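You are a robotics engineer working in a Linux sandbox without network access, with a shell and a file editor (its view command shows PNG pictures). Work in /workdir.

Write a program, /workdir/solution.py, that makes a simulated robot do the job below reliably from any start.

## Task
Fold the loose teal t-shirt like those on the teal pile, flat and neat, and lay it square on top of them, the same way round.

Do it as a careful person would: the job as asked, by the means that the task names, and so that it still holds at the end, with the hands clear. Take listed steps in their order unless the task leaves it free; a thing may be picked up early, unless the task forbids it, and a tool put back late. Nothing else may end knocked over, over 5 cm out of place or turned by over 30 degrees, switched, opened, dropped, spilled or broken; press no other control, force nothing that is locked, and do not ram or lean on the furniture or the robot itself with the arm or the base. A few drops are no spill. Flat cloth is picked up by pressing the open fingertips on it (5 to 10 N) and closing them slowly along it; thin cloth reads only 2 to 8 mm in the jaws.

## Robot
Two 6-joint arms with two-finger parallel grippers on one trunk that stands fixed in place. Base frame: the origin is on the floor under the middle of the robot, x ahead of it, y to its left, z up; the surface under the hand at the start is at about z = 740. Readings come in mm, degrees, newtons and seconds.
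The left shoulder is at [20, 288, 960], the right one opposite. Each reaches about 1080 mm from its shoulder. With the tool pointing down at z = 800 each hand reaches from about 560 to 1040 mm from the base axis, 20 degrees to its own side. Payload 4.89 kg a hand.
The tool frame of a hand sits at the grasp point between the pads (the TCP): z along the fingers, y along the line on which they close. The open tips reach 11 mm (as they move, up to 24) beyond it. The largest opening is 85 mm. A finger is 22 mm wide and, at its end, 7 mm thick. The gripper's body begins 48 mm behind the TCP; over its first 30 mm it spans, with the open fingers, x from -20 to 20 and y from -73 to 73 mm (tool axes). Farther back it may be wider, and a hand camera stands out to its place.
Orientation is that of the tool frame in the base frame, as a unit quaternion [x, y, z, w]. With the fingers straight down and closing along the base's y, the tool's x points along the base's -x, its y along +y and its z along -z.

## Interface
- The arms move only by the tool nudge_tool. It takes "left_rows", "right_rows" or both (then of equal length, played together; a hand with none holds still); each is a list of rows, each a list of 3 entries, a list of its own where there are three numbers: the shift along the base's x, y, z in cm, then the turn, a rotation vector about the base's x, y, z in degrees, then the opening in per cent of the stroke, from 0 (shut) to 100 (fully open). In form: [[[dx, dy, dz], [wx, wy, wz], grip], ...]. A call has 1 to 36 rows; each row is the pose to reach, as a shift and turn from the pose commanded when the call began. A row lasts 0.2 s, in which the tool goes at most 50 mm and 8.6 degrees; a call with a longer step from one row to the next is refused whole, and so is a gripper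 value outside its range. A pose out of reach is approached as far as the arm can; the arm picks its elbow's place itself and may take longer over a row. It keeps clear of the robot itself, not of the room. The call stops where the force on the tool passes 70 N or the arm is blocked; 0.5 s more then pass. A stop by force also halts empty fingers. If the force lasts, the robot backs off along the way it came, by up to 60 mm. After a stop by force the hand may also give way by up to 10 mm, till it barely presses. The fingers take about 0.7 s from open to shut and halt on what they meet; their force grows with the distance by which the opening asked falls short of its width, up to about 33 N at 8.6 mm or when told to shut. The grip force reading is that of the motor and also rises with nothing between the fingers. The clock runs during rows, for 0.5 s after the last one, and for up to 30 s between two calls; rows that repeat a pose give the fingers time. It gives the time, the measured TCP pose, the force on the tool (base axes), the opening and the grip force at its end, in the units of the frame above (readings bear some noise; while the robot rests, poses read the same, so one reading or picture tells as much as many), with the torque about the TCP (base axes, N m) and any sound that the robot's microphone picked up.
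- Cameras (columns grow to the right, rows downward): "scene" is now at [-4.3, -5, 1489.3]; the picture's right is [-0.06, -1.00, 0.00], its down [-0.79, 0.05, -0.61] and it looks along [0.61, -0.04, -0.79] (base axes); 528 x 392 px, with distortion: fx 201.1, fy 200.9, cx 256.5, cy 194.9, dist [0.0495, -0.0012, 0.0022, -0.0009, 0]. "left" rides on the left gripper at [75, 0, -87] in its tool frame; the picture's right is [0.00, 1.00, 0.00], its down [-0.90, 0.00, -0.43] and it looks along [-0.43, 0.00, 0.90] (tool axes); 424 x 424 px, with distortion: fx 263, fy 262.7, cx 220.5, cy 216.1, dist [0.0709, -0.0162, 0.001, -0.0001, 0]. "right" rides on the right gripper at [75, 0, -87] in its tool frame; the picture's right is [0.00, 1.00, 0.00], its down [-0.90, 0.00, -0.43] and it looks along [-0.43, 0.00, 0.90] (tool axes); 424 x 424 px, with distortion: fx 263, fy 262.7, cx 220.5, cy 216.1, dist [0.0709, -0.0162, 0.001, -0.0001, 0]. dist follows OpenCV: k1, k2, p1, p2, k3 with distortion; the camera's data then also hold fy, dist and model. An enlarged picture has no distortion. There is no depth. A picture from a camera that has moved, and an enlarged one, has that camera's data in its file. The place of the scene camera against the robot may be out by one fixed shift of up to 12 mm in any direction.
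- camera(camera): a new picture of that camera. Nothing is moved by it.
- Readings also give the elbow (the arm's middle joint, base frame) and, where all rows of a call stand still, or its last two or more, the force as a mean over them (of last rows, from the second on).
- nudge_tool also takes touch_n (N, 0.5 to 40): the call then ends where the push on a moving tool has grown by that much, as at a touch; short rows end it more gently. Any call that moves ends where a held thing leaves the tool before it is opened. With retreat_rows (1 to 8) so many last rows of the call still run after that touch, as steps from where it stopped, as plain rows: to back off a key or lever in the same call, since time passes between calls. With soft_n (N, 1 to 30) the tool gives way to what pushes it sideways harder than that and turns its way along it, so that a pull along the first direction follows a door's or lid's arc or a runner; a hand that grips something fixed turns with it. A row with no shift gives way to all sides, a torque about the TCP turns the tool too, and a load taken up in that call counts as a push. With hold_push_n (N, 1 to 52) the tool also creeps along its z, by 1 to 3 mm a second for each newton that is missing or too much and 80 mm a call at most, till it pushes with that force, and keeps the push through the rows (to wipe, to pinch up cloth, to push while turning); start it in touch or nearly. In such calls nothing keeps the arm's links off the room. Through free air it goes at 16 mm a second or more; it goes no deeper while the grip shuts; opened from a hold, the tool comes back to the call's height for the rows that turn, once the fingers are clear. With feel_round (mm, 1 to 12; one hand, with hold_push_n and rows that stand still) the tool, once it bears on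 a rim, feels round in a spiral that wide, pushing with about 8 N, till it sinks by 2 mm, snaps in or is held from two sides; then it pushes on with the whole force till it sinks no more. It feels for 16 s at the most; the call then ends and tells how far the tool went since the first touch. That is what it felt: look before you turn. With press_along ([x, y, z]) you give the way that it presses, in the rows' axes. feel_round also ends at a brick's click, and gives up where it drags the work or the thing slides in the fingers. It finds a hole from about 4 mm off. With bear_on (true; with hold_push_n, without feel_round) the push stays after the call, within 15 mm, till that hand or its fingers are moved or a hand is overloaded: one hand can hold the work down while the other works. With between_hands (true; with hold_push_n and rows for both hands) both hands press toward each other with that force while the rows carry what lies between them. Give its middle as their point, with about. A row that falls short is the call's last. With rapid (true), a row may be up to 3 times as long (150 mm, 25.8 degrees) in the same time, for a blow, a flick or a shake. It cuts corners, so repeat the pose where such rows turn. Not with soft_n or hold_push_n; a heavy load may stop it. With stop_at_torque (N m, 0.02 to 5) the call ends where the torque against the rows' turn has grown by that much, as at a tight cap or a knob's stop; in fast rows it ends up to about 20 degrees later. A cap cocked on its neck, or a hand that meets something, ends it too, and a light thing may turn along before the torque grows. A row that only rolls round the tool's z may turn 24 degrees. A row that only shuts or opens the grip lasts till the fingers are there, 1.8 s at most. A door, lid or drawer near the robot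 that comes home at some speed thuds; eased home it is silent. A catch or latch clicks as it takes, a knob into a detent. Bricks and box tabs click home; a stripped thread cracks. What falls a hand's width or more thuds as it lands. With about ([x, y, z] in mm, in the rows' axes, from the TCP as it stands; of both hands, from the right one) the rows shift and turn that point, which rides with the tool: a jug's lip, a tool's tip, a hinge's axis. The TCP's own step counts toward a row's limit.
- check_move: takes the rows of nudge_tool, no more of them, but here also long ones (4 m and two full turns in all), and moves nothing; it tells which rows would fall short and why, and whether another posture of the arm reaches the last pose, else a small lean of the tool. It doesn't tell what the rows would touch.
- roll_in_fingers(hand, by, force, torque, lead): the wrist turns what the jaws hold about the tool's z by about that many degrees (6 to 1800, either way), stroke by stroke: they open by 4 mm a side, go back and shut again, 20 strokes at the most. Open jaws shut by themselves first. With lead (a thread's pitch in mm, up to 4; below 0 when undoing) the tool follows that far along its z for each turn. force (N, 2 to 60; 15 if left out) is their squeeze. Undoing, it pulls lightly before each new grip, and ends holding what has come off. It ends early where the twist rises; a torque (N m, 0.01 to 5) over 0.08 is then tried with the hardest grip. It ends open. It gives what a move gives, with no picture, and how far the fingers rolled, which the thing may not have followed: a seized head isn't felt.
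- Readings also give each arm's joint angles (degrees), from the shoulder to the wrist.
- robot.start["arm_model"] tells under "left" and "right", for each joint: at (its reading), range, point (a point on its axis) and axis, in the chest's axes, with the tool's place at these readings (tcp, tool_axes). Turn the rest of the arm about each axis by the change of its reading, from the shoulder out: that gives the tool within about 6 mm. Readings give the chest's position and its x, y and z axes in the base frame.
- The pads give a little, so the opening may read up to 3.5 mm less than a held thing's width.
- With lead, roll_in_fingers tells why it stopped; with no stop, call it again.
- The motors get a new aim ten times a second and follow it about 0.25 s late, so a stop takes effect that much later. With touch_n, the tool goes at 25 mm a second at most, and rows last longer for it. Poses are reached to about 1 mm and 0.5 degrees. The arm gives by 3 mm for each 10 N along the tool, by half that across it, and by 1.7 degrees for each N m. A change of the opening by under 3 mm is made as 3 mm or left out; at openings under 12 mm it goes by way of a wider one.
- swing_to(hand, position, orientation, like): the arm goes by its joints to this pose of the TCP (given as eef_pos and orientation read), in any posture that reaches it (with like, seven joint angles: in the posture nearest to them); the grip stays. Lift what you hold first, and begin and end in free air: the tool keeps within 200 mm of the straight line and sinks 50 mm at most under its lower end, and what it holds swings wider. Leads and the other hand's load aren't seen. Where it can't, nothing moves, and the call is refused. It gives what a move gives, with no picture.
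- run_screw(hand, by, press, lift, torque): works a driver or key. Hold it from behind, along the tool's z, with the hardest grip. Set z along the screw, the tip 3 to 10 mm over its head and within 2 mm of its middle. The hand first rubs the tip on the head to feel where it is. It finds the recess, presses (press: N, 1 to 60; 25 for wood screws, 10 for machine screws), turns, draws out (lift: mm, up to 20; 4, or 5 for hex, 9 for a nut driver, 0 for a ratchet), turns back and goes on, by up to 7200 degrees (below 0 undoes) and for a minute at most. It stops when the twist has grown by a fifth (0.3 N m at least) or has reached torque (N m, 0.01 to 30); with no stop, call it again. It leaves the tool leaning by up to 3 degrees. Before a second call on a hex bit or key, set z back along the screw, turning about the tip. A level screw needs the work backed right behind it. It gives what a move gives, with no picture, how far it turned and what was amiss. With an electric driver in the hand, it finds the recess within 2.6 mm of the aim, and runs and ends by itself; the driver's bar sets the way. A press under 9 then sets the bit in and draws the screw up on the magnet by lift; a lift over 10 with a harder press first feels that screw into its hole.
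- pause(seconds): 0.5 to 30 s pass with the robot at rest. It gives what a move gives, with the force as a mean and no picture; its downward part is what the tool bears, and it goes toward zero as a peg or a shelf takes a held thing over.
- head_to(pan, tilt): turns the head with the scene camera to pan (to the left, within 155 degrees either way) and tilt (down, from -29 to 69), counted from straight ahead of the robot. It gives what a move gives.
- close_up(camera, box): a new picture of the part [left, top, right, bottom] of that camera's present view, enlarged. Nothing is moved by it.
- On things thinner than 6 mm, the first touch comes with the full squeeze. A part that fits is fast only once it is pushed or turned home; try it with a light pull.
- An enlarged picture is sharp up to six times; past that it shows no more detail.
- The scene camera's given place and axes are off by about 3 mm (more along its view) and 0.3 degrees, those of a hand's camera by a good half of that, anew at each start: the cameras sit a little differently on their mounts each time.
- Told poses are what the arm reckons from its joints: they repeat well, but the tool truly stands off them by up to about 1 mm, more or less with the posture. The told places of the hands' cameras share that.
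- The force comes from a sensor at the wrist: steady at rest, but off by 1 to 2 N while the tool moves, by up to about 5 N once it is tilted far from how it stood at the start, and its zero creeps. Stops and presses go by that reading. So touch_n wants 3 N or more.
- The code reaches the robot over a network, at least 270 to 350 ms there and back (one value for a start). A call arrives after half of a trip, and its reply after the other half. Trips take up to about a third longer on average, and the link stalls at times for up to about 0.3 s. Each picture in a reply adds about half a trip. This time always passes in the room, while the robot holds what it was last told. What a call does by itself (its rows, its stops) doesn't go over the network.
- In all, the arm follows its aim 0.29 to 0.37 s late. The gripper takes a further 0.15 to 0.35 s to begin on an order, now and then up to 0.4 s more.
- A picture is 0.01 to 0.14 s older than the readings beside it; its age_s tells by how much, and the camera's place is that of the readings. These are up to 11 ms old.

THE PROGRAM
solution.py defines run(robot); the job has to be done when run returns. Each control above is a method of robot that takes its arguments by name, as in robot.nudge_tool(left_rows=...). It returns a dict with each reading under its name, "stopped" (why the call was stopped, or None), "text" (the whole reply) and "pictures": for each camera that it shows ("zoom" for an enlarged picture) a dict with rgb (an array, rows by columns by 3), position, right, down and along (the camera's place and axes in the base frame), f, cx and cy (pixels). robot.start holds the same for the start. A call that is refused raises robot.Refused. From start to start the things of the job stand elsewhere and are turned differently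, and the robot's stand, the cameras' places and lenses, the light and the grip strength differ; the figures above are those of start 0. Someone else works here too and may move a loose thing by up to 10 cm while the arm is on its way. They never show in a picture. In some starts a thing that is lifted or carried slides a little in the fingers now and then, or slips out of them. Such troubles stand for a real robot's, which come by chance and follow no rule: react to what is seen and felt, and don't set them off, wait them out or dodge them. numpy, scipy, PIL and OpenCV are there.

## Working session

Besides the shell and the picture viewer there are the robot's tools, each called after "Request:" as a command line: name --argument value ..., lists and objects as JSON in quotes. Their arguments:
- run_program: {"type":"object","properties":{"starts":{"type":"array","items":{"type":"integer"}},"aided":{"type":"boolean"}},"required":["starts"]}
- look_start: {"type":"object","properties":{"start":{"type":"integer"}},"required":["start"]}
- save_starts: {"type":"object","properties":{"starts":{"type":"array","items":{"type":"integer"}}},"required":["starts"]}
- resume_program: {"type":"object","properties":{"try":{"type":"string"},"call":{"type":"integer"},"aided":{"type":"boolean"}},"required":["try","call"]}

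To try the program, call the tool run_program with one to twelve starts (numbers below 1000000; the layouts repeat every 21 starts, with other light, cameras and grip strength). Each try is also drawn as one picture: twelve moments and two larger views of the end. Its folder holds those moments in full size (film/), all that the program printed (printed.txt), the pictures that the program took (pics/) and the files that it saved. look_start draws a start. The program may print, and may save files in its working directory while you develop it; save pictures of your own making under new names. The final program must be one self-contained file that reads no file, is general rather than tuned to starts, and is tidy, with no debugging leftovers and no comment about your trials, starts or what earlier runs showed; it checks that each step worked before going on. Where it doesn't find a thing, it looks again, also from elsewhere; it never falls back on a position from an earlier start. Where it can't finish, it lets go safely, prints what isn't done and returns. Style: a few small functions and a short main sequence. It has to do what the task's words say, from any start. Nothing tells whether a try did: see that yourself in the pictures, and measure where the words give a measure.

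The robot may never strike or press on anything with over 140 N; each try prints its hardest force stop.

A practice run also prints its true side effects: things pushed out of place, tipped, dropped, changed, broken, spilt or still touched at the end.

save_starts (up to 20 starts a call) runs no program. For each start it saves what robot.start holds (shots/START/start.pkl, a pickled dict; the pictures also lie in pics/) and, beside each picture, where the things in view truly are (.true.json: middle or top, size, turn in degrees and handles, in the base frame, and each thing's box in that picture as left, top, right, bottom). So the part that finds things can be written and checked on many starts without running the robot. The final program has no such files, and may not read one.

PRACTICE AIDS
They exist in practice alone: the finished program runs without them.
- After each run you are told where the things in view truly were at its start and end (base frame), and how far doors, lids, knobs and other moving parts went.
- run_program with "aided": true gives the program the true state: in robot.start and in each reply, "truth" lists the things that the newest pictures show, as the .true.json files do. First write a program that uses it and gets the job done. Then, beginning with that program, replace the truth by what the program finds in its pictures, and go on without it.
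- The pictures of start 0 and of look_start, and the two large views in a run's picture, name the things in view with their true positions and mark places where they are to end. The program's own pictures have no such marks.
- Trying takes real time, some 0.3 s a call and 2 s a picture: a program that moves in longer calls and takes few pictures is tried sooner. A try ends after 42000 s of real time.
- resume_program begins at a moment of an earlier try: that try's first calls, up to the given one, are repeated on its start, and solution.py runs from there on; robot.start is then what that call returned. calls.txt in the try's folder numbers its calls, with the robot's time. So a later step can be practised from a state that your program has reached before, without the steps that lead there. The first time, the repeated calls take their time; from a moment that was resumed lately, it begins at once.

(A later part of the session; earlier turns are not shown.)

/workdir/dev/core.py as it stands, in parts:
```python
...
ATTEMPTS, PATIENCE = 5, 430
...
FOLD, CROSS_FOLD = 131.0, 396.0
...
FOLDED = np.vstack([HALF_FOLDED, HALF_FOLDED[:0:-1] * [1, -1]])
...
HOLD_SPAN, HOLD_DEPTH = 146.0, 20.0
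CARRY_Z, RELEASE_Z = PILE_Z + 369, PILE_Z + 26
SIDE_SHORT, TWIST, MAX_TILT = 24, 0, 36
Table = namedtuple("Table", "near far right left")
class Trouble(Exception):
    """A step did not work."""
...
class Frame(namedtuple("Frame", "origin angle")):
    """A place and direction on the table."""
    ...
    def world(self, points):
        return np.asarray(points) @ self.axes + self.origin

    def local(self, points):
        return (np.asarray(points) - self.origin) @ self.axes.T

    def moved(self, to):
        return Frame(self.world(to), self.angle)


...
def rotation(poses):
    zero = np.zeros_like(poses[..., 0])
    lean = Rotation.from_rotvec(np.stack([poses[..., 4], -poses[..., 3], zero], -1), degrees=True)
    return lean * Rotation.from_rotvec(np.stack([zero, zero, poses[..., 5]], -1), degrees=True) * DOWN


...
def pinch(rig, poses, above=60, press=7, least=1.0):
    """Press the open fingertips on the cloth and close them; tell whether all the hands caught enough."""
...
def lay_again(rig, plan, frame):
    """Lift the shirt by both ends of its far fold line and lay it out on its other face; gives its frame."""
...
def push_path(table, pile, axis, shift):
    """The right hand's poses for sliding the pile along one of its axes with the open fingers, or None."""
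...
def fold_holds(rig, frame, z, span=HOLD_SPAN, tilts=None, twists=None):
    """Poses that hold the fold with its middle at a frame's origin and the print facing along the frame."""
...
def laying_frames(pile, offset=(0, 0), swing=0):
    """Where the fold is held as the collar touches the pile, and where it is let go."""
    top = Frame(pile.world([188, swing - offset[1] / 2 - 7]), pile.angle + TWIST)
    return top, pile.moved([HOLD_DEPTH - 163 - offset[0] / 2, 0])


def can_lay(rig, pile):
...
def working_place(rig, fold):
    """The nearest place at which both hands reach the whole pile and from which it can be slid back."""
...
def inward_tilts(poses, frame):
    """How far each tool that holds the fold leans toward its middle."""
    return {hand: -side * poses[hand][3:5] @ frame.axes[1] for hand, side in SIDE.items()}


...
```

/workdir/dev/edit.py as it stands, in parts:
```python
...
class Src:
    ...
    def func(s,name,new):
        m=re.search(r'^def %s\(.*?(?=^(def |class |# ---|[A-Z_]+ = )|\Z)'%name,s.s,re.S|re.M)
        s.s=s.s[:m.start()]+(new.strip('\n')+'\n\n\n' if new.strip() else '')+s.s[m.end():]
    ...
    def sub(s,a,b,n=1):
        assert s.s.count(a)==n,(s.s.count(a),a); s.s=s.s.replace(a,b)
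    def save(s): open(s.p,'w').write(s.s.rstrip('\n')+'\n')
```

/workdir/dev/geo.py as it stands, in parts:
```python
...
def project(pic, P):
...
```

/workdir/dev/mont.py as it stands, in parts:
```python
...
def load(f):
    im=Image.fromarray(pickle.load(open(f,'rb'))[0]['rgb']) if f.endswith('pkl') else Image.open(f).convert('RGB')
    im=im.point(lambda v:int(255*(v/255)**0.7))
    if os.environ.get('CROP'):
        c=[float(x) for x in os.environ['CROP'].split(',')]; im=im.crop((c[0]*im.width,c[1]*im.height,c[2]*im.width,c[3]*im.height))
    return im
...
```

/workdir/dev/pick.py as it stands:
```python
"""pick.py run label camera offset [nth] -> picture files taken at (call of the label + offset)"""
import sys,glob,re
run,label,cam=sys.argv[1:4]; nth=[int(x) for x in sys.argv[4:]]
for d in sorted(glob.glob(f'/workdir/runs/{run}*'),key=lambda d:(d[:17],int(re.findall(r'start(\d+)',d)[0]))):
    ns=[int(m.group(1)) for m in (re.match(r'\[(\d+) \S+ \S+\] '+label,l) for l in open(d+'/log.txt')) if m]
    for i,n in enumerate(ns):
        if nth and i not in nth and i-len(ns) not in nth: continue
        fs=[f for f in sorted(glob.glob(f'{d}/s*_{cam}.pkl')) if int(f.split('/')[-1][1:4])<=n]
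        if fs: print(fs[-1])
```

View /tmp/b.png

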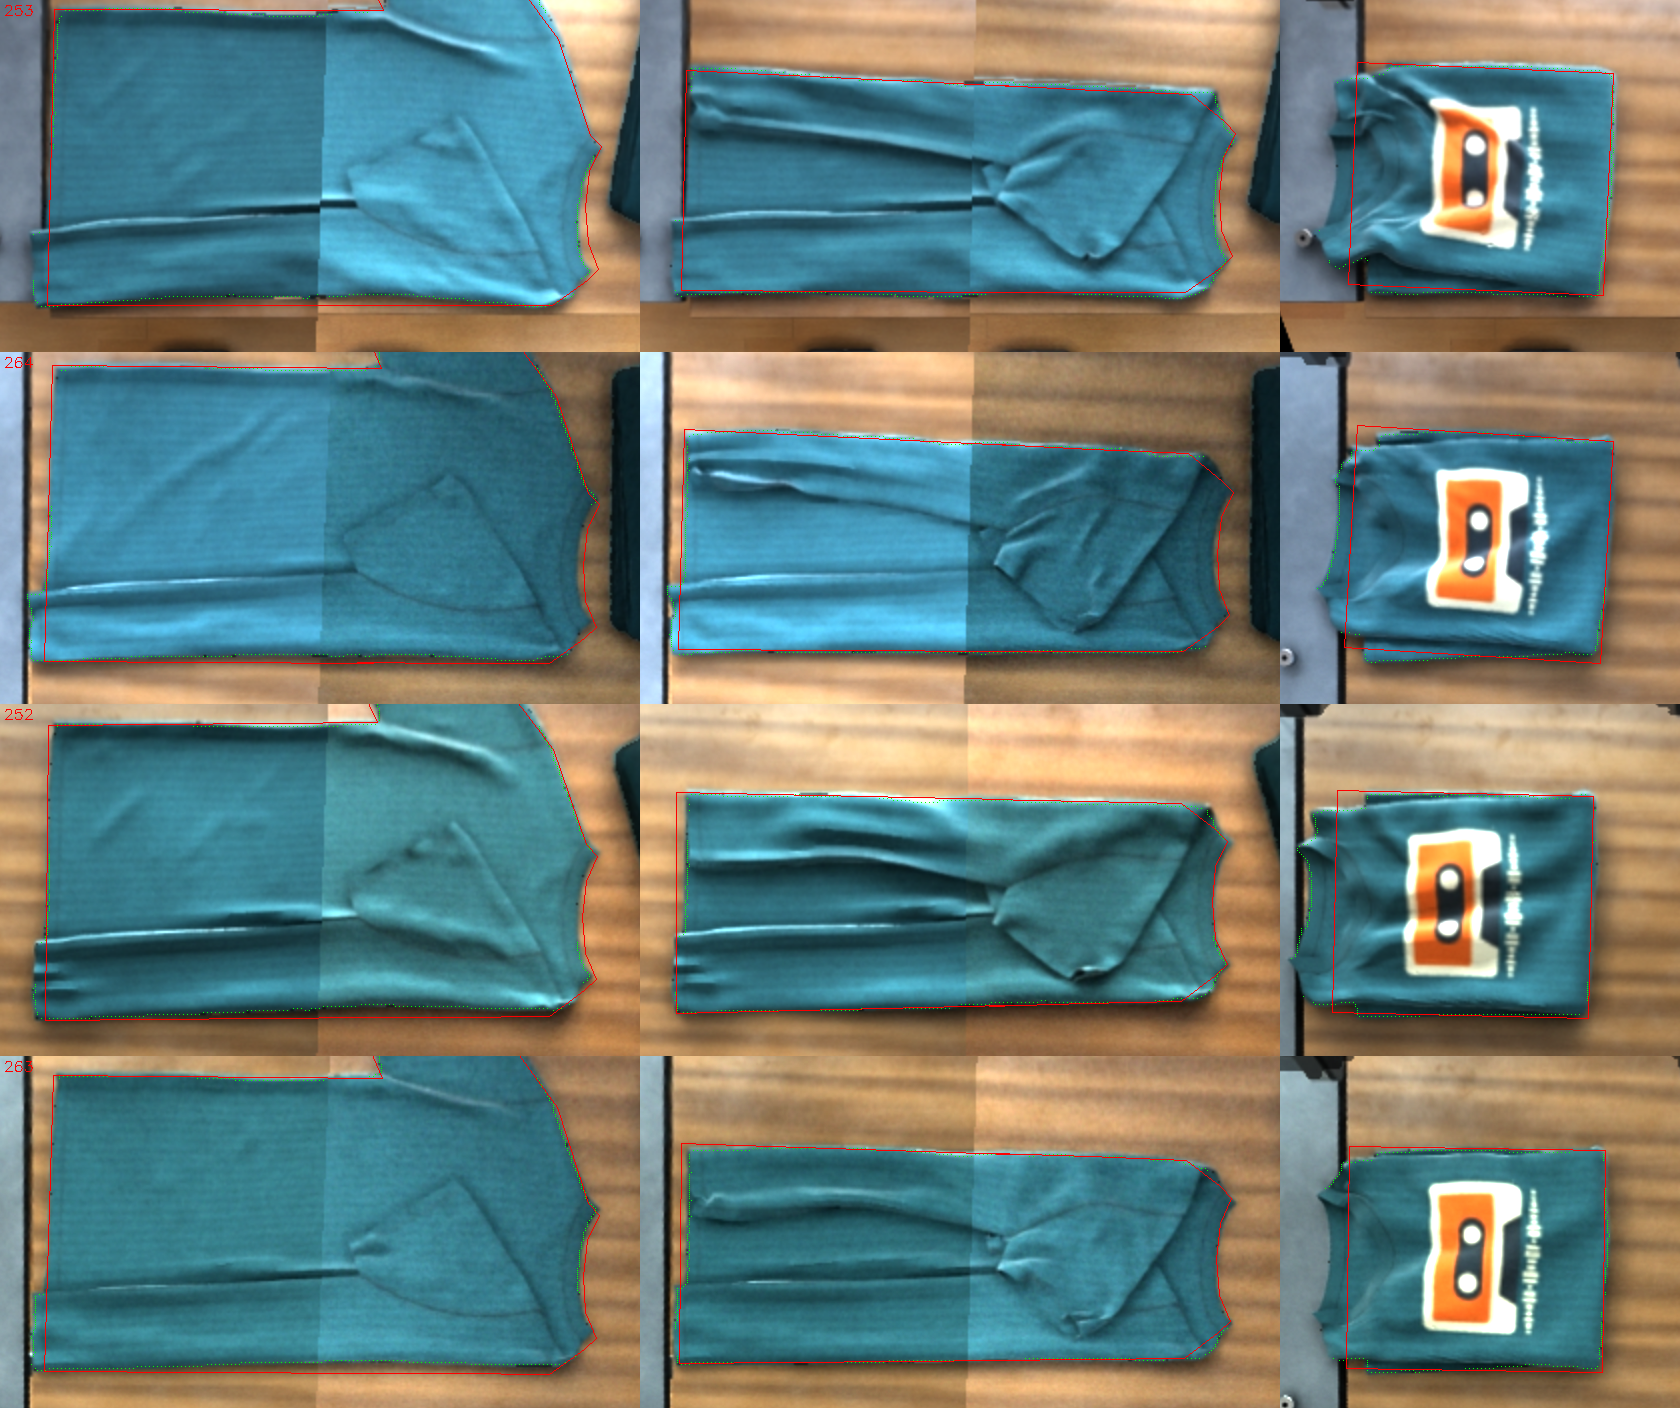

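View /tmp/a.png

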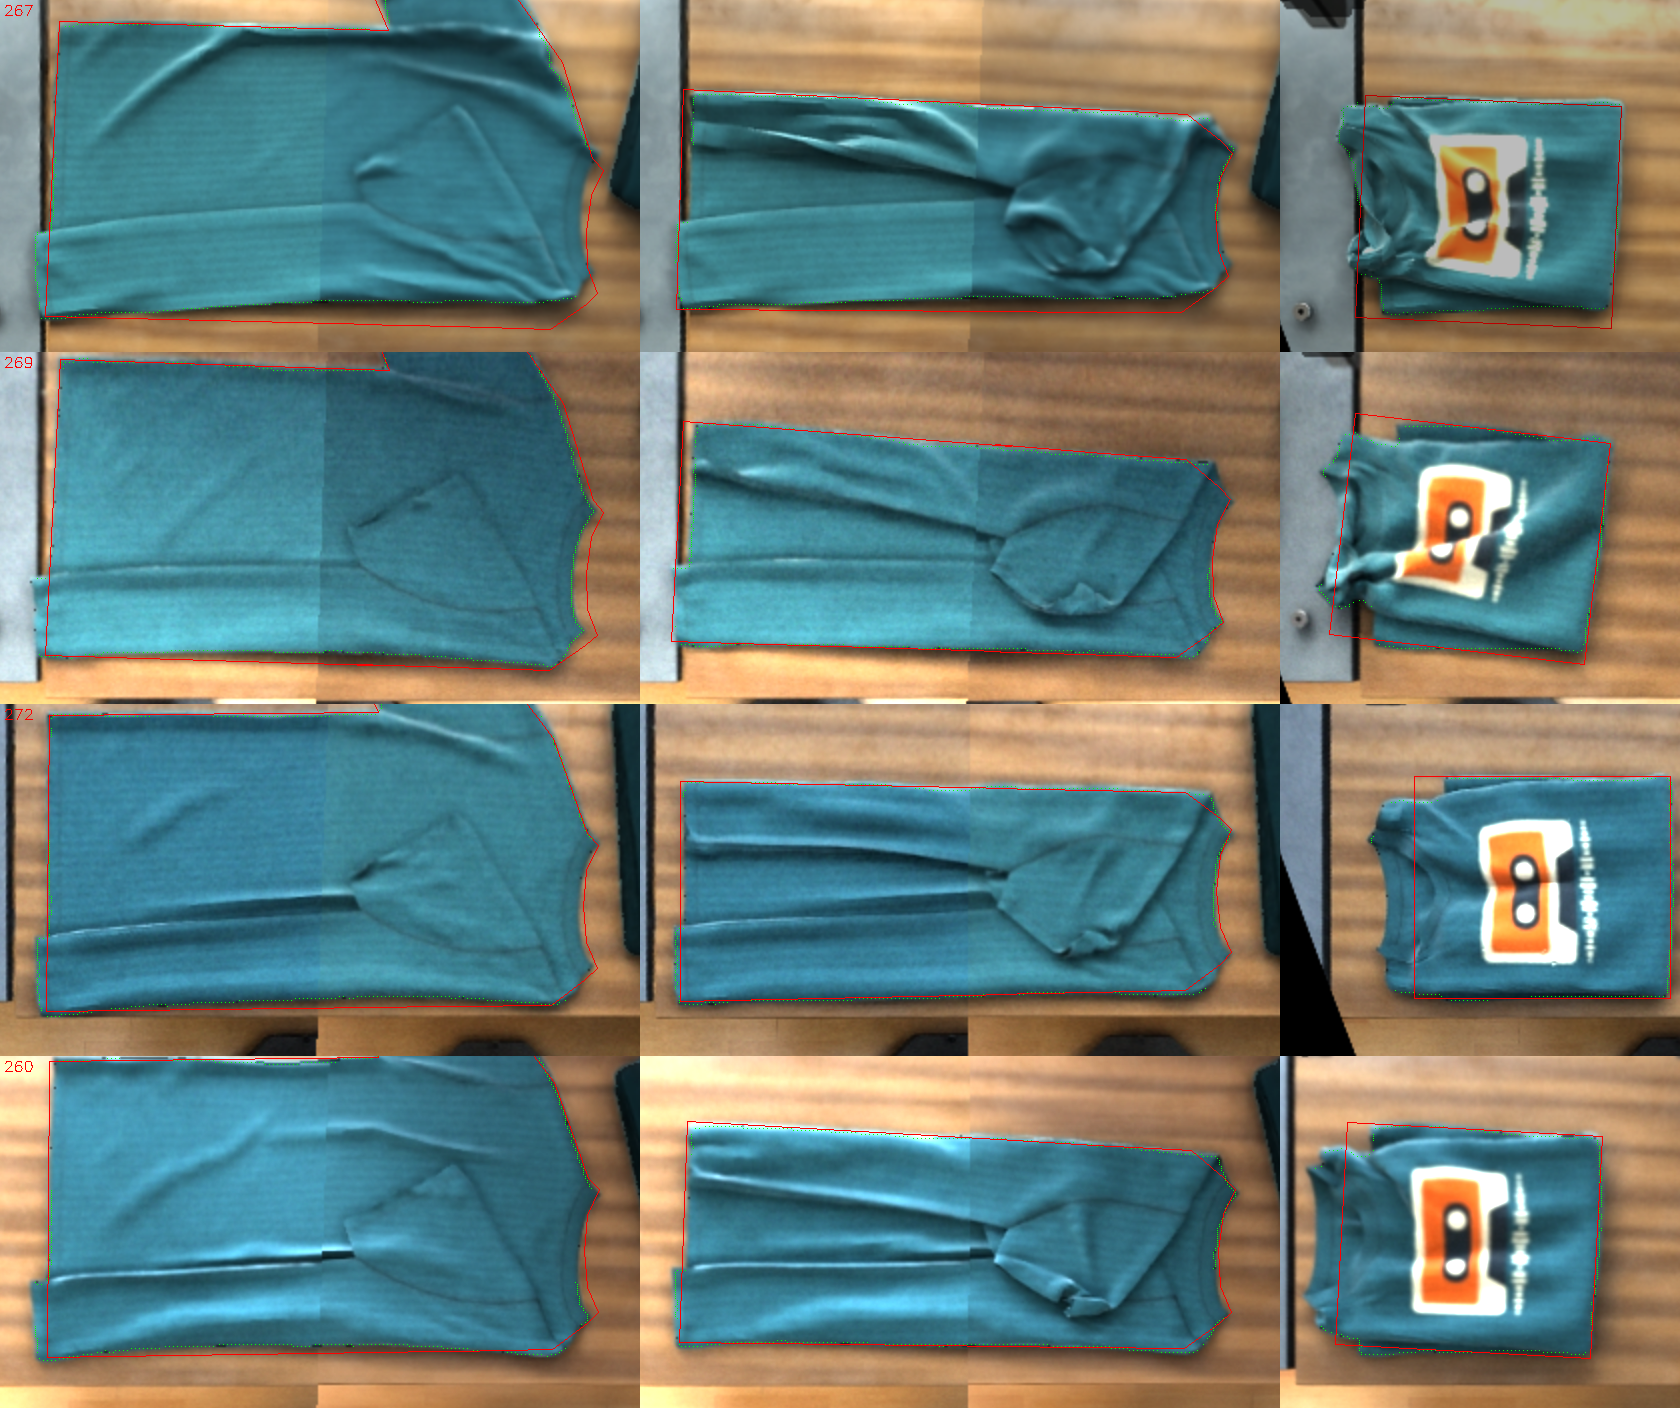

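```bash
cd /workdir/dev; for n in 253 267 269 264 266 252 263 255 257 260 272; do echo "== $n $(head -1 ../runs/013_start$n/log.txt | grep -o 'near.*')"; sed -n '/\] half/,/\] flap/p' ../runs/013_start$n/log.txt | grep -v '  T ' | sed -E 's/^\[[0-9]+ ([0-9]+s) [0-9]+\]/\1/; s/ F\[[^]]*\]//g' | cut -c1-200 | head -7; done
```

```text
== 253 near=380, far=1110, right=-940, left=270))
119s half Frame([544. -16.],268.5) 362.59 27.08
125s   . l[436, -375, 766, -8, 0, 39] w53.1 r[638, -382, 768, -18, 6, -1] w53.5
131s   . l[437, -375, 768, -7, 0, 39] w5.6 r[639, -382, 768, -18, 7, -2] w5.0
138s   . l[447, 257, 784, 11, -30, 38] w3.3 r[642, 249, 785, 22, -22, -2] w5.0
138s flap
== 267 near=225, far=955, right=-685, left=535))
116s half Frame([458. 239.],268.4) 349.89 39.14
122s   . l[540, -115, 768, -12, 6, -2] w53.2 r[371, -111, 766, 0, 5, -2] w54.0
126s   . l[541, -115, 768, -12, 6, -2] w3.6 r[372, -110, 768, 1, 6, -2] w2.8
133s   . l[554, 482, 785, -1, -30, -2] w3.6 r[392, 465, 785, -13, 35, -2] w2.8
133s flap
== 269 near=280, far=1010, right=-1025, left=165))
125s half Frame([ 476. -114.],267.0) 366.59 37.13
130s   . l[374, -467, 767, -27, -24, 47] w54.0 r[554, -488, 768, -24, 7, -3] w54.0
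134s   . l[375, -467, 769, -27, -24, 47] w4.3 r[554, -488, 768, -24, 8, -3] w6.5
142s   . l[400, 152, 784, -1, -30, 47] w4.3 r[580, 144, 786, -2, -30, -3] w4.8
142s flap
== 264 near=230, far=950, right=-800, left=410))
121s half Frame([473. 113.],268.5) 363.35 16.05
128s   . l[555, -255, 764, 0, 6, -1] w54.4 r[369, -250, 764, 0, 6, -1] w53.2
132s   . l[555, -255, 768, 0, 6, -1] w4.0 r[369, -250, 768, 1, 6, -1] w4.4
139s   . l[573, 396, 781, -4, -47, -2] w3.2 r[392, 387, 787, -19, 1, -2] w4.4
139s flap
== 266 near=430, far=1160, right=-1000, left=210))
126s half Frame([596. -74.],267.6) 368.54 34.99
132s   . l[493, -431, 768, -11, -21, 67] w54.0 r[676, -448, 767, -12, 7, -2] w53.2
139s   . l[493, -431, 771, -11, -22, 67] w6.4 r[676, -447, 767, -12, 7, -2] w6.8
146s   . l[509, 197, 782, 22, -30, 68] w4.8 r[693, 188, 786, 15, -24, -3] w5.2
146s flap
== 252 near=185, far=905, right=-735, left=475))
115s half Frame([466. 116.],270.0) 366.41 0
121s   . l[557, -253, 765, 0, 6, 0] w54.0 r[375, -252, 765, 0, 6, 0] w54.3
125s   . l[558, -253, 768, 0, 6, 0] w6.0 r[376, -252, 768, 0, 6, 0] w6.0
133s   . l[557, 419, 782, 2, -42, 0] w5.2 r[381, 405, 787, -21, 6, 0] w5.6
133s flap
== 263 near=185, far=895, right=-835, left=365))
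127s half Frame([465.  66.],269.3) 366.64 17.72
134s   . l[555, -304, 765, 0, 6, -1] w53.6 r[367, -302, 765, 0, 6, -1] w54.3
137s   . l[555, -303, 768, 0, 6, -1] w5.1 r[368, -302, 767, 0, 6, -1] w4.0
145s   . l[561, 350, 783, 1, -36, -1] w4.4 r[382, 339, 786, -22, 6, 0] w4.0
145s flap
== 255 near=285, far=1015, right=-700, left=520))
122s half Frame([478. 242.],268.7) 365.58 58.03
128s   . l[561, -127, 765, 0, 6, -1] w54.2 r[373, -122, 766, 6, 6, -1] w54.2
131s   . l[562, -127, 768, 0, 6, -1] w4.9 r[373, -122, 768, 6, 6, -1] w4.5
138s   . l[576, 482, 785, -1, -30, -1] w4.9 r[392, 464, 784, -12, 35, -1] w3.8
138s flap
== 257 near=245, far=965, right=-750, left=460))
125s half Frame([467.  69.],268.5) 366.89 0
131s   . l[549, -303, 765, 0, 6, -1] w53.6 r[362, -297, 766, 0, 6, -1] w54.3
135s   . l[550, -303, 767, 0, 6, -1] w4.0 r[362, -298, 768, 0, 6, -1] w6.1
142s   . l[568, 371, 783, -7, -41, -2] w3.6 r[384, 363, 787, -19, 1, -2] w5.5
142s flap
== 260 near=495, far=1215, right=-740, left=470))
125s half Frame([663.  98.],268.0) 363.51 0
131s   . l[729, -271, 768, 30, 5, -2] w54.3 r[536, -264, 767, 48, 4, -2] w54.3
134s   . l[730, -271, 769, 30, 5, -2] w3.6 r[536, -263, 766, 49, 4, -2] w3.2
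141s   . l[762, 394, 783, -2, -30, -2] w3.2 r[567, 388, 786, 20, 6, -2] w3.2
141s flap
== 272 near=325, far=1045, right=-585, left=625))
128s half Frame([488. 296.],270.0) 363.66 109.31
133s   . l[585, -70, 766, -6, 6, 0] w54.5 r[390, -70, 765, 0, 6, 0] w54.1
138s   . l[584, -70, 768, -6, 6, 0] w3.6 r[391, -69, 768, 0, 7, 0] w4.3
146s   . l[582, 484, 784, 0, -30, 0] w3.6 r[393, 463, 784, -12, 34, 0] w4.3
146s flap
```

```bash
cd /workdir/dev; python - <<'E'
import json,glob
d=json.load(open(sorted(glob.glob('../shots/3/pics/*scene*.true.json'))[0]))
for t in (d if isinstance(d,list) else d.get('things',d)):
    if 'shirt' in t['name']: print(t)
E
cat > t13.py <<'E'
import glob,re,pickle,numpy as np
from core import *
for d in sorted(glob.glob('../runs/01[0-3]_start*')):
    try: L=open(d+'/log.txt').read().split('\n')
    except: continue
    for i,l in enumerate(L):
        m=re.match(r'\[(\d+) .*\] push (\d) (\S+)',l)
        if not m: continue
        n,axis,shift=int(m[1]),int(m[2]),float(m[3])
        P=[x for x in L[i+1:i+8] if '  . ' in x]
        end=[x for x in P if int(x[1:].split()[0])==n+3]
        if not end: continue
        p=np.array(eval(re.search(r' r(\[.*?\])',end[0])[1])+[85.],float)
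        f=[f for f in sorted(glob.glob(d+'/s*_right.pkl')) if int(f.split('/')[-1][1:4])>n][:1]
        if not f: continue
        T=[t for t in pickle.load(open(f[0],'rb'))[3] or [] if 'folded' in t['name']]
        R=rotation(p); out=[]
        for t in sorted(T,key=lambda t:-t['centre'][2]):
            fr=Frame(np.array(t['centre'][:2]),t['yaw']+90)
            tips=np.array([p[:3]+R.apply([a,b,c]) for a in(-11,11) for b in(-46,46) for c in (11,-15)])
            out.append((round(t['centre'][2]),round((-np.sign(shift)*fr.local(tips[:,:2])[:,axis]).min())))
        print(d[-12:],axis,round(shift),p[2:5],out)
E
python t13.py | sort -k2,2 -k3,3n
```

```text
{'name': 'loose teal t-shirt', 'centre': [594.0, -65.0, 781.0], 'corners': [[465.0, 4.0, 752.0], [558.0, -173.0, 769.0], [732.0, -94.0, 742.0], [622.0, 52.0, 748.0]], 'top_z': 881.0, 'own_corners': [[469.0, 4.0, 742.0], [598.0, -47.0, 741.0], [495.0, -123.0, 743.0], [541.0, 26.0, 741.0]], 'lies_open': 0.13, 'neck': [730.0, -101.0, 749.0], 'box': [213, 170, 266, 223]}
{'name': 'folded teal t-shirt', 'centre': [609.0, -361.0, 769.0], 'size': [286.0, 372.0, 20.0], 'yaw': -71.0, 'tilt': 0, 'foot_top_z': [760.0, 779.0], 'box': [262, 154, 352, 221]}
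{'name': 'folded teal t-shirt', 'centre': [620.0, -354.0, 749.0], 'size': [286.0, 372.0, 20.0], 'yaw': -74.0, 'tilt': 0, 'foot_top_z': [736.0, 762.0], 'box': [260, 174, 348, 223]}
011_start224 0 -247 [763.  31.  -7.] [(769, 188)]
012_start240 0 -174 [762.  24.  -2.] [(769, 186)]
011_start219 0 -159 [762.  24.  -2.] [(769, 186)]
010_start198 0 -131 [762.  28.  -3.] [(769, 187)]
013_start253 0 -99 [757.  -8.   1.] [(769, 189)]
010_start200 0 -55 [758.  12.   3.] [(769, 186)]
010_start194 0 -21 [757.  -8.   1.] [(769, 191)]
013_start253 0 105 [756.   0.   0.] [(769, 183)]
010_start198 0 140 [759.   8.  -1.] [(769, 181)]
011_start219 0 168 [759.   8.  -1.] [(769, 183)]
012_start240 0 183 [761.   8.  -1.] [(769, 182)]
011_start224 0 259 [764.   8.  -2.] [(769, 183)]
011_start211 1 -358 [758.  -1.  -8.] [(769, 142)]
011_start224 1 -317 [757.  -2.  -8.] [(769, 139)]
012_start241 1 -239 [758.   1.  -8.] [(769, 140)]
013_start253 1 -237 [758.  -1.  -8.] [(769, 141)]
012_start248 1 -227 [757.   2.  -8.] [(769, 140)]
013_start269 1 -227 [758.   2.  -8.] [(769, 140)]
013_start260 1 -161 [758.   2.  -8.] [(769, 140)]
011_start218 1 -147 [758.   2.  -8.] [(769, 139)]
013_start257 1 -146 [758.  -1.  -8.] [(769, 139)]
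011_start219 1 -144 [758.  -1.  -8.] [(769, 142)]
012_start240 1 -121 [758.  -1.  -8.] [(769, 138)]
013_start263 1 -89 [758.   2.  -8.] [(769, 139)]
010_start194 1 -61 [757.  -1.  -8.] [(769, 138)]
012_start244 1 -42 [758.   1.  -8.] [(769, 140)]
010_start200 1 -32 [758.   2.  -8.] [(769, 139)]
010_start202 1 -29 [758.   1.  -8.] [(769, 139)]
013_start267 1 -25 [758.  -1.  -8.] [(769, 138)]
010_start200 1 30 [757.   1.  -4.] [(769, 141)]
010_start202 1 30 [759.   2. -12.] [(769, 142)]
013_start267 1 30 [757.  -1.  -4.] [(769, 141)]
012_start244 1 45 [760.   3. -16.] [(769, 142)]
010_start194 1 60 [760.  -2. -20.] [(769, 143)]
013_start263 1 90 [758.   2.  -8.] [(769, 142)]
012_start240 1 120 [758.   1.   8.] [(769, 139)]
011_start219 1 135 [758.   0.   8.] [(769, 139)]
011_start218 1 150 [762.   7. -23.] [(769, 143)]
013_start257 1 150 [761.  -1. -20.] [(769, 141)]
010_start198 1 165 [758.   1.   8.] [(769, 139)]
013_start260 1 165 [763.   7. -27.] [(769, 141)]
012_start248 1 225 [756.   0.   0.] [(769, 142)]
013_start253 1 225 [758.   1.   8.] [(769, 140)]
013_start269 1 225 [758.  -1.   4.] [(769, 140)]
012_start241 1 240 [761.   3. -20.] [(769, 140)]
011_start224 1 300 [758.  -2.  -8.] [(769, 140)]
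011_start211 1 360 [757.   1.   8.] [(769, 140)]
```

```bash
cd /workdir/dev
python - <<'E'
import pickle,cv2,numpy as np,subprocess,core
ims=[]
for f in subprocess.run(['python','pick.py','013','stacked','scene','0'],capture_output=True,text=True).stdout.split():
    p,poses,tab,truth=pickle.load(open(f,'rb'))
    t=[t for t in truth if 'loose' in t['name']][0]
    c,r=core.project(p,np.array([t['centre']])); c,r=int(c[0]),int(r[0])
    im=cv2.copyMakeBorder(p['rgb'][...,::-1],80,80,80,80,0)[r+30:r+130,c+15:c+145]
    im=cv2.resize(np.uint8(255*(im/255)**.6),None,fx=3,fy=3,interpolation=cv2.INTER_CUBIC); cv2.putText(im,f.split('/')[-2][-3:]+' %d'%t['top_z'],(3,15),0,.5,(0,0,255)); ims.append(im)
ims+=[ims[0]*0]*(-len(ims)%4)
cv2.imwrite('/tmp/b.png',np.vstack([np.hstack(ims[i:i+4]) for i in range(0,len(ims),4)]))
E
```

```text
(no output)
```

View /tmp/b.png

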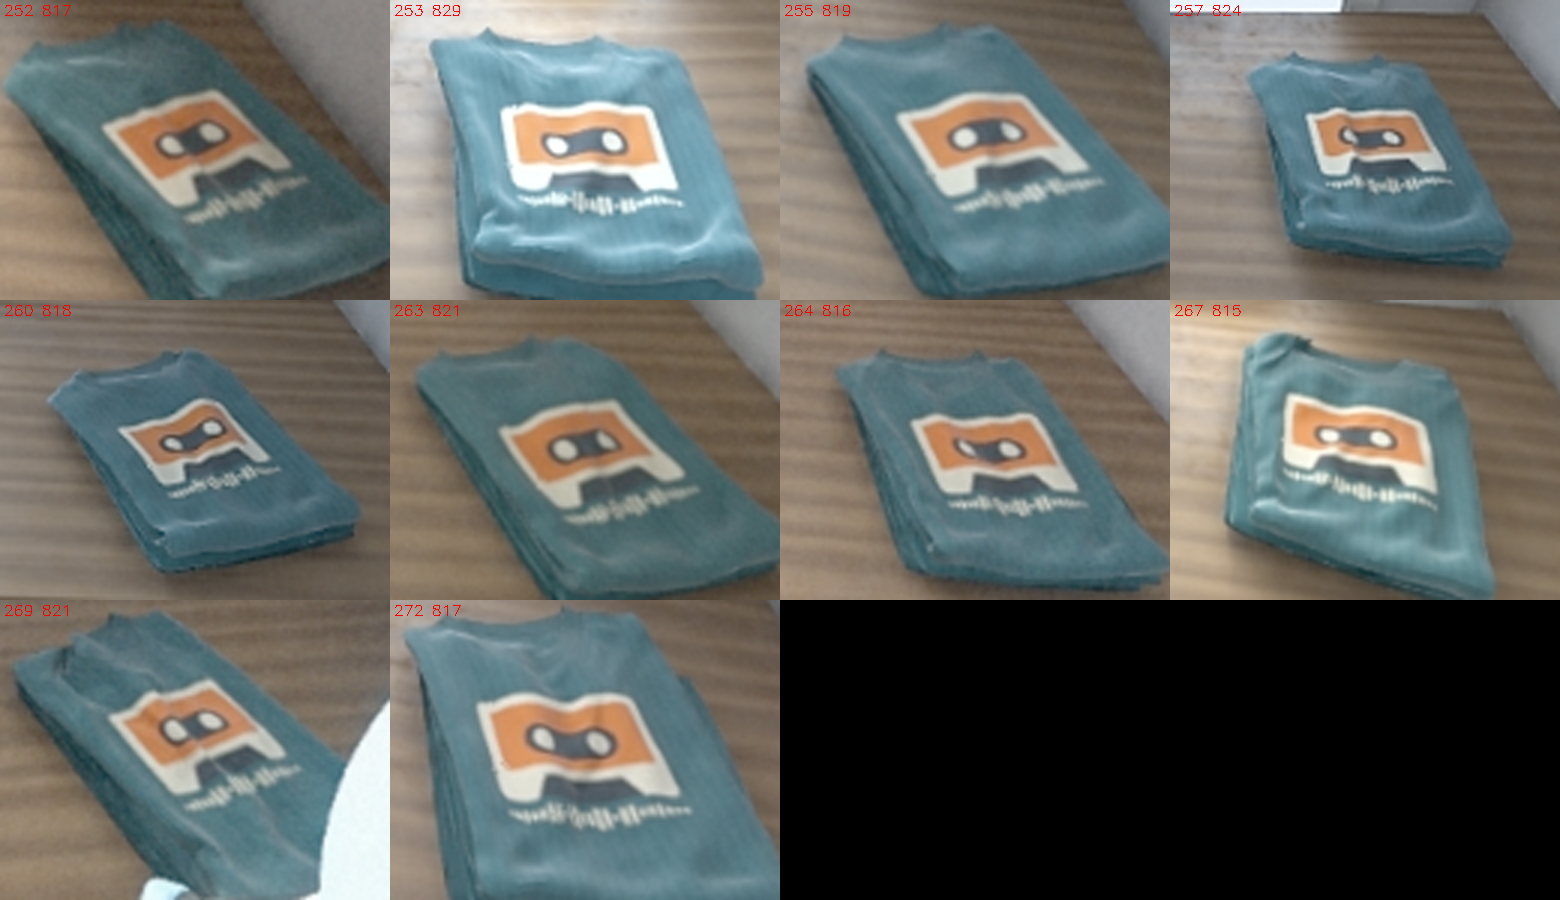

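View /workdir/runs/013_start253/film.png

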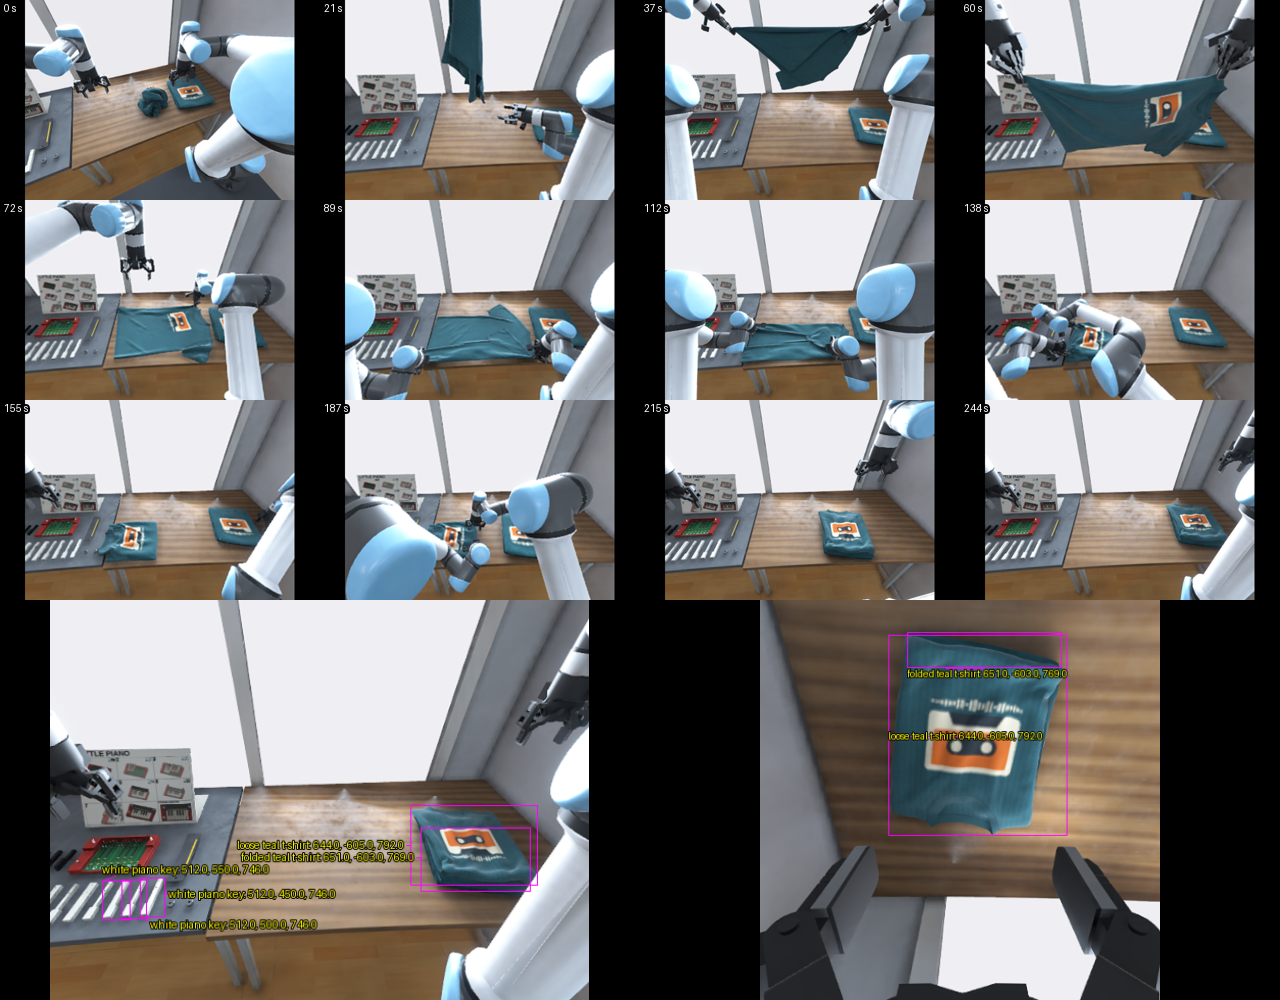

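```bash
cd /workdir/dev; cat edit.py; cat > e7.py <<'E'
from edit import Src
s=Src()
s.sub("ATTEMPTS, PATIENCE = 5, 430","ATTEMPTS, PATIENCE = 5, 540")
s.sub("FOLD, CROSS_FOLD = 131.0, 396.0","FOLD, CROSS_FOLD = 131.0, 399.0")
s.sub("SIDE_SHORT, TWIST, MAX_TILT = 24, 0, 36\n","")
s.sub("short=SIDE_SHORT","short=14")
s.sub("np.clip(tilt, 0, MAX_TILT)","np.clip(tilt, 0, 36)")
s.sub("""    top = Frame(pile.world([188, swing - offset[1] / 2 - 7]), pile.angle + TWIST)
    return top, pile.moved([HOLD_DEPTH - 163 - offset[0] / 2, 0])""",
"""    return pile.moved([190, swing - offset[1] / 2 - 7]), pile.moved([HOLD_DEPTH - 163 - offset[0] / 2, 0])""")
s.sub("""        if amiss > 250:
            break
        if face_up or amiss > 50:
            frame = lay_again(rig, plan, frame)""","""        if amiss > (120 if face_up else 50):
            break
        if face_up:
            frame = lay_again(rig, plan, frame)""")
s.func("working_place",'''def working_place(rig, fold):
    """The nearest place at which both hands reach the whole pile and from which it can be slid back.

    The pile may overhang the table's front edge a little and keeps a gap from the packet; tighter if nothing else is left.
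    """
    shifts = sorted(product((0, *range(30, 331, 15)), (0, *range(30, 421, 15))), key=lambda s: sum(s) + 70 * np.count_nonzero(s))
    for (overhang, gap), (nearer, left) in product(((30, 45), (60, 35), (100, 25)), shifts):
        corner, goal = rig.pile.moved([0, left]), rig.pile.moved([-nearer, left])
        outline = goal.world(FOLDED)
        pushes = [(rig.pile, 1, left), (corner, 0, -nearer), (goal, 0, nearer), (corner, 1, -left)]
        if (outline[:, 0].min() > rig.table.near - overhang and (not left or fold.local(outline)[:, 0].max() < -gap)
                and can_lay(rig, Frame(goal.origin + [15, -20], goal.angle))
                and all(push_path(rig.table, *push) for push in pushes if push[2])):
            return goal
    raise Trouble("the pile is out of both hands' reach")
''')
s.save()
E
python e7.py; cat > t12.py <<'E'
from core import *
import time
class R(Rig):
    def __init__(s,table,pile): s.table=table; s.pile=pile
tab=Table(430,1160,-1000,210)
for pile in ((786,-703),(800,-720),(850,-760),(700,-780)):
  for fy in (-100,-109,-130,-170):
    rig=R(tab,Frame(np.array(pile,float),-13.5)); fold=Frame(np.array([594.5,fy]),87.6); t=time.time()
    try: g=working_place(rig,fold); print(pile,fy,rig.pile.local(g.origin).round(),'overhang',round(tab.near-g.world(FOLDED)[:,0].min()),round(time.time()-t,1),inward_tilts(fold_holds(rig,laying_frames(g)[0],CARRY_Z),g))
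    except Trouble as e: print(pile,fy,e,round(time.time()-t,1))
E
python t12.py
```

```text
import re
class Src:
    def __init__(s,p='/workdir/dev/core.py'): s.p=p; s.s=open(p).read()
    def func(s,name,new):
        m=re.search(r'^def %s\(.*?(?=^(def |class |# ---|[A-Z_]+ = )|\Z)'%name,s.s,re.S|re.M)
        s.s=s.s[:m.start()]+(new.strip('\n')+'\n\n\n' if new.strip() else '')+s.s[m.end():]
    def method(s,name,new):
        m=re.search(r'^    def %s\(.*?\n(?=\n    def |\n    @|\n\n\S)'%name,s.s,re.S|re.M)
        s.s=s.s[:m.start()]+new.strip('\n')+'\n'+s.s[m.end():]
    def sub(s,a,b,n=1):
        assert s.s.count(a)==n,(s.s.count(a),a); s.s=s.s.replace(a,b)
    def save(s): open(s.p,'w').write(s.s.rstrip('\n')+'\n')
(786, -703) -100 [-255.  330.] overhang 21 1.5 {'left': np.float64(26.77186878658854), 'right': np.float64(0.0)}
(786, -703) -109 [-255.  330.] overhang 21 3.1 {'left': np.float64(26.77186878658854), 'right': np.float64(0.0)}
(786, -703) -130 [-285.  300.] overhang 57 2.8 {'left': np.float64(24.094681907929687), 'right': np.float64(0.0)}
(786, -703) -170 [-300.  270.] overhang 79 4.2 {'left': np.float64(43.52246226073725), 'right': np.float64(0.0)}
(800, -720) -100 [-300.  300.] overhang 58 3.7 {'left': np.float64(43.52246226073725), 'right': np.float64(0.0)}
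(800, -720) -109 [-300.  300.] overhang 58 3.6 {'left': np.float64(43.52246226073725), 'right': np.float64(0.0)}
(800, -720) -130 [-300.  300.] overhang 58 3.3 {'left': np.float64(43.52246226073725), 'right': np.float64(0.0)}
(800, -720) -170 [-315.  285.] overhang 76 4.6 {'left': np.float64(43.52246226073725), 'right': np.float64(0.0)}
(850, -760) -100 the pile is out of both hands' reach 7.1
(850, -760) -109 the pile is out of both hands' reach 6.6
(850, -760) -130 the pile is out of both hands' reach 6.3
(850, -760) -170 the pile is out of both hands' reach 5.6
(700, -780) -100 [-195.  420.] overhang 28 1.1 {'left': np.float64(43.52246226073725), 'right': np.float64(0.0)}
(700, -780) -109 [-195.  420.] overhang 28 1.1 {'left': np.float64(43.52246226073725), 'right': np.float64(0.0)}
(700, -780) -130 [-210.  390.] overhang 49 2.3 {'left': np.float64(43.52246226073725), 'right': np.float64(0.0)}
(700, -780) -170 [-240.  360.] overhang 86 3.4 {'left': np.float64(43.52246226073725), 'right': np.float64(0.0)}
```

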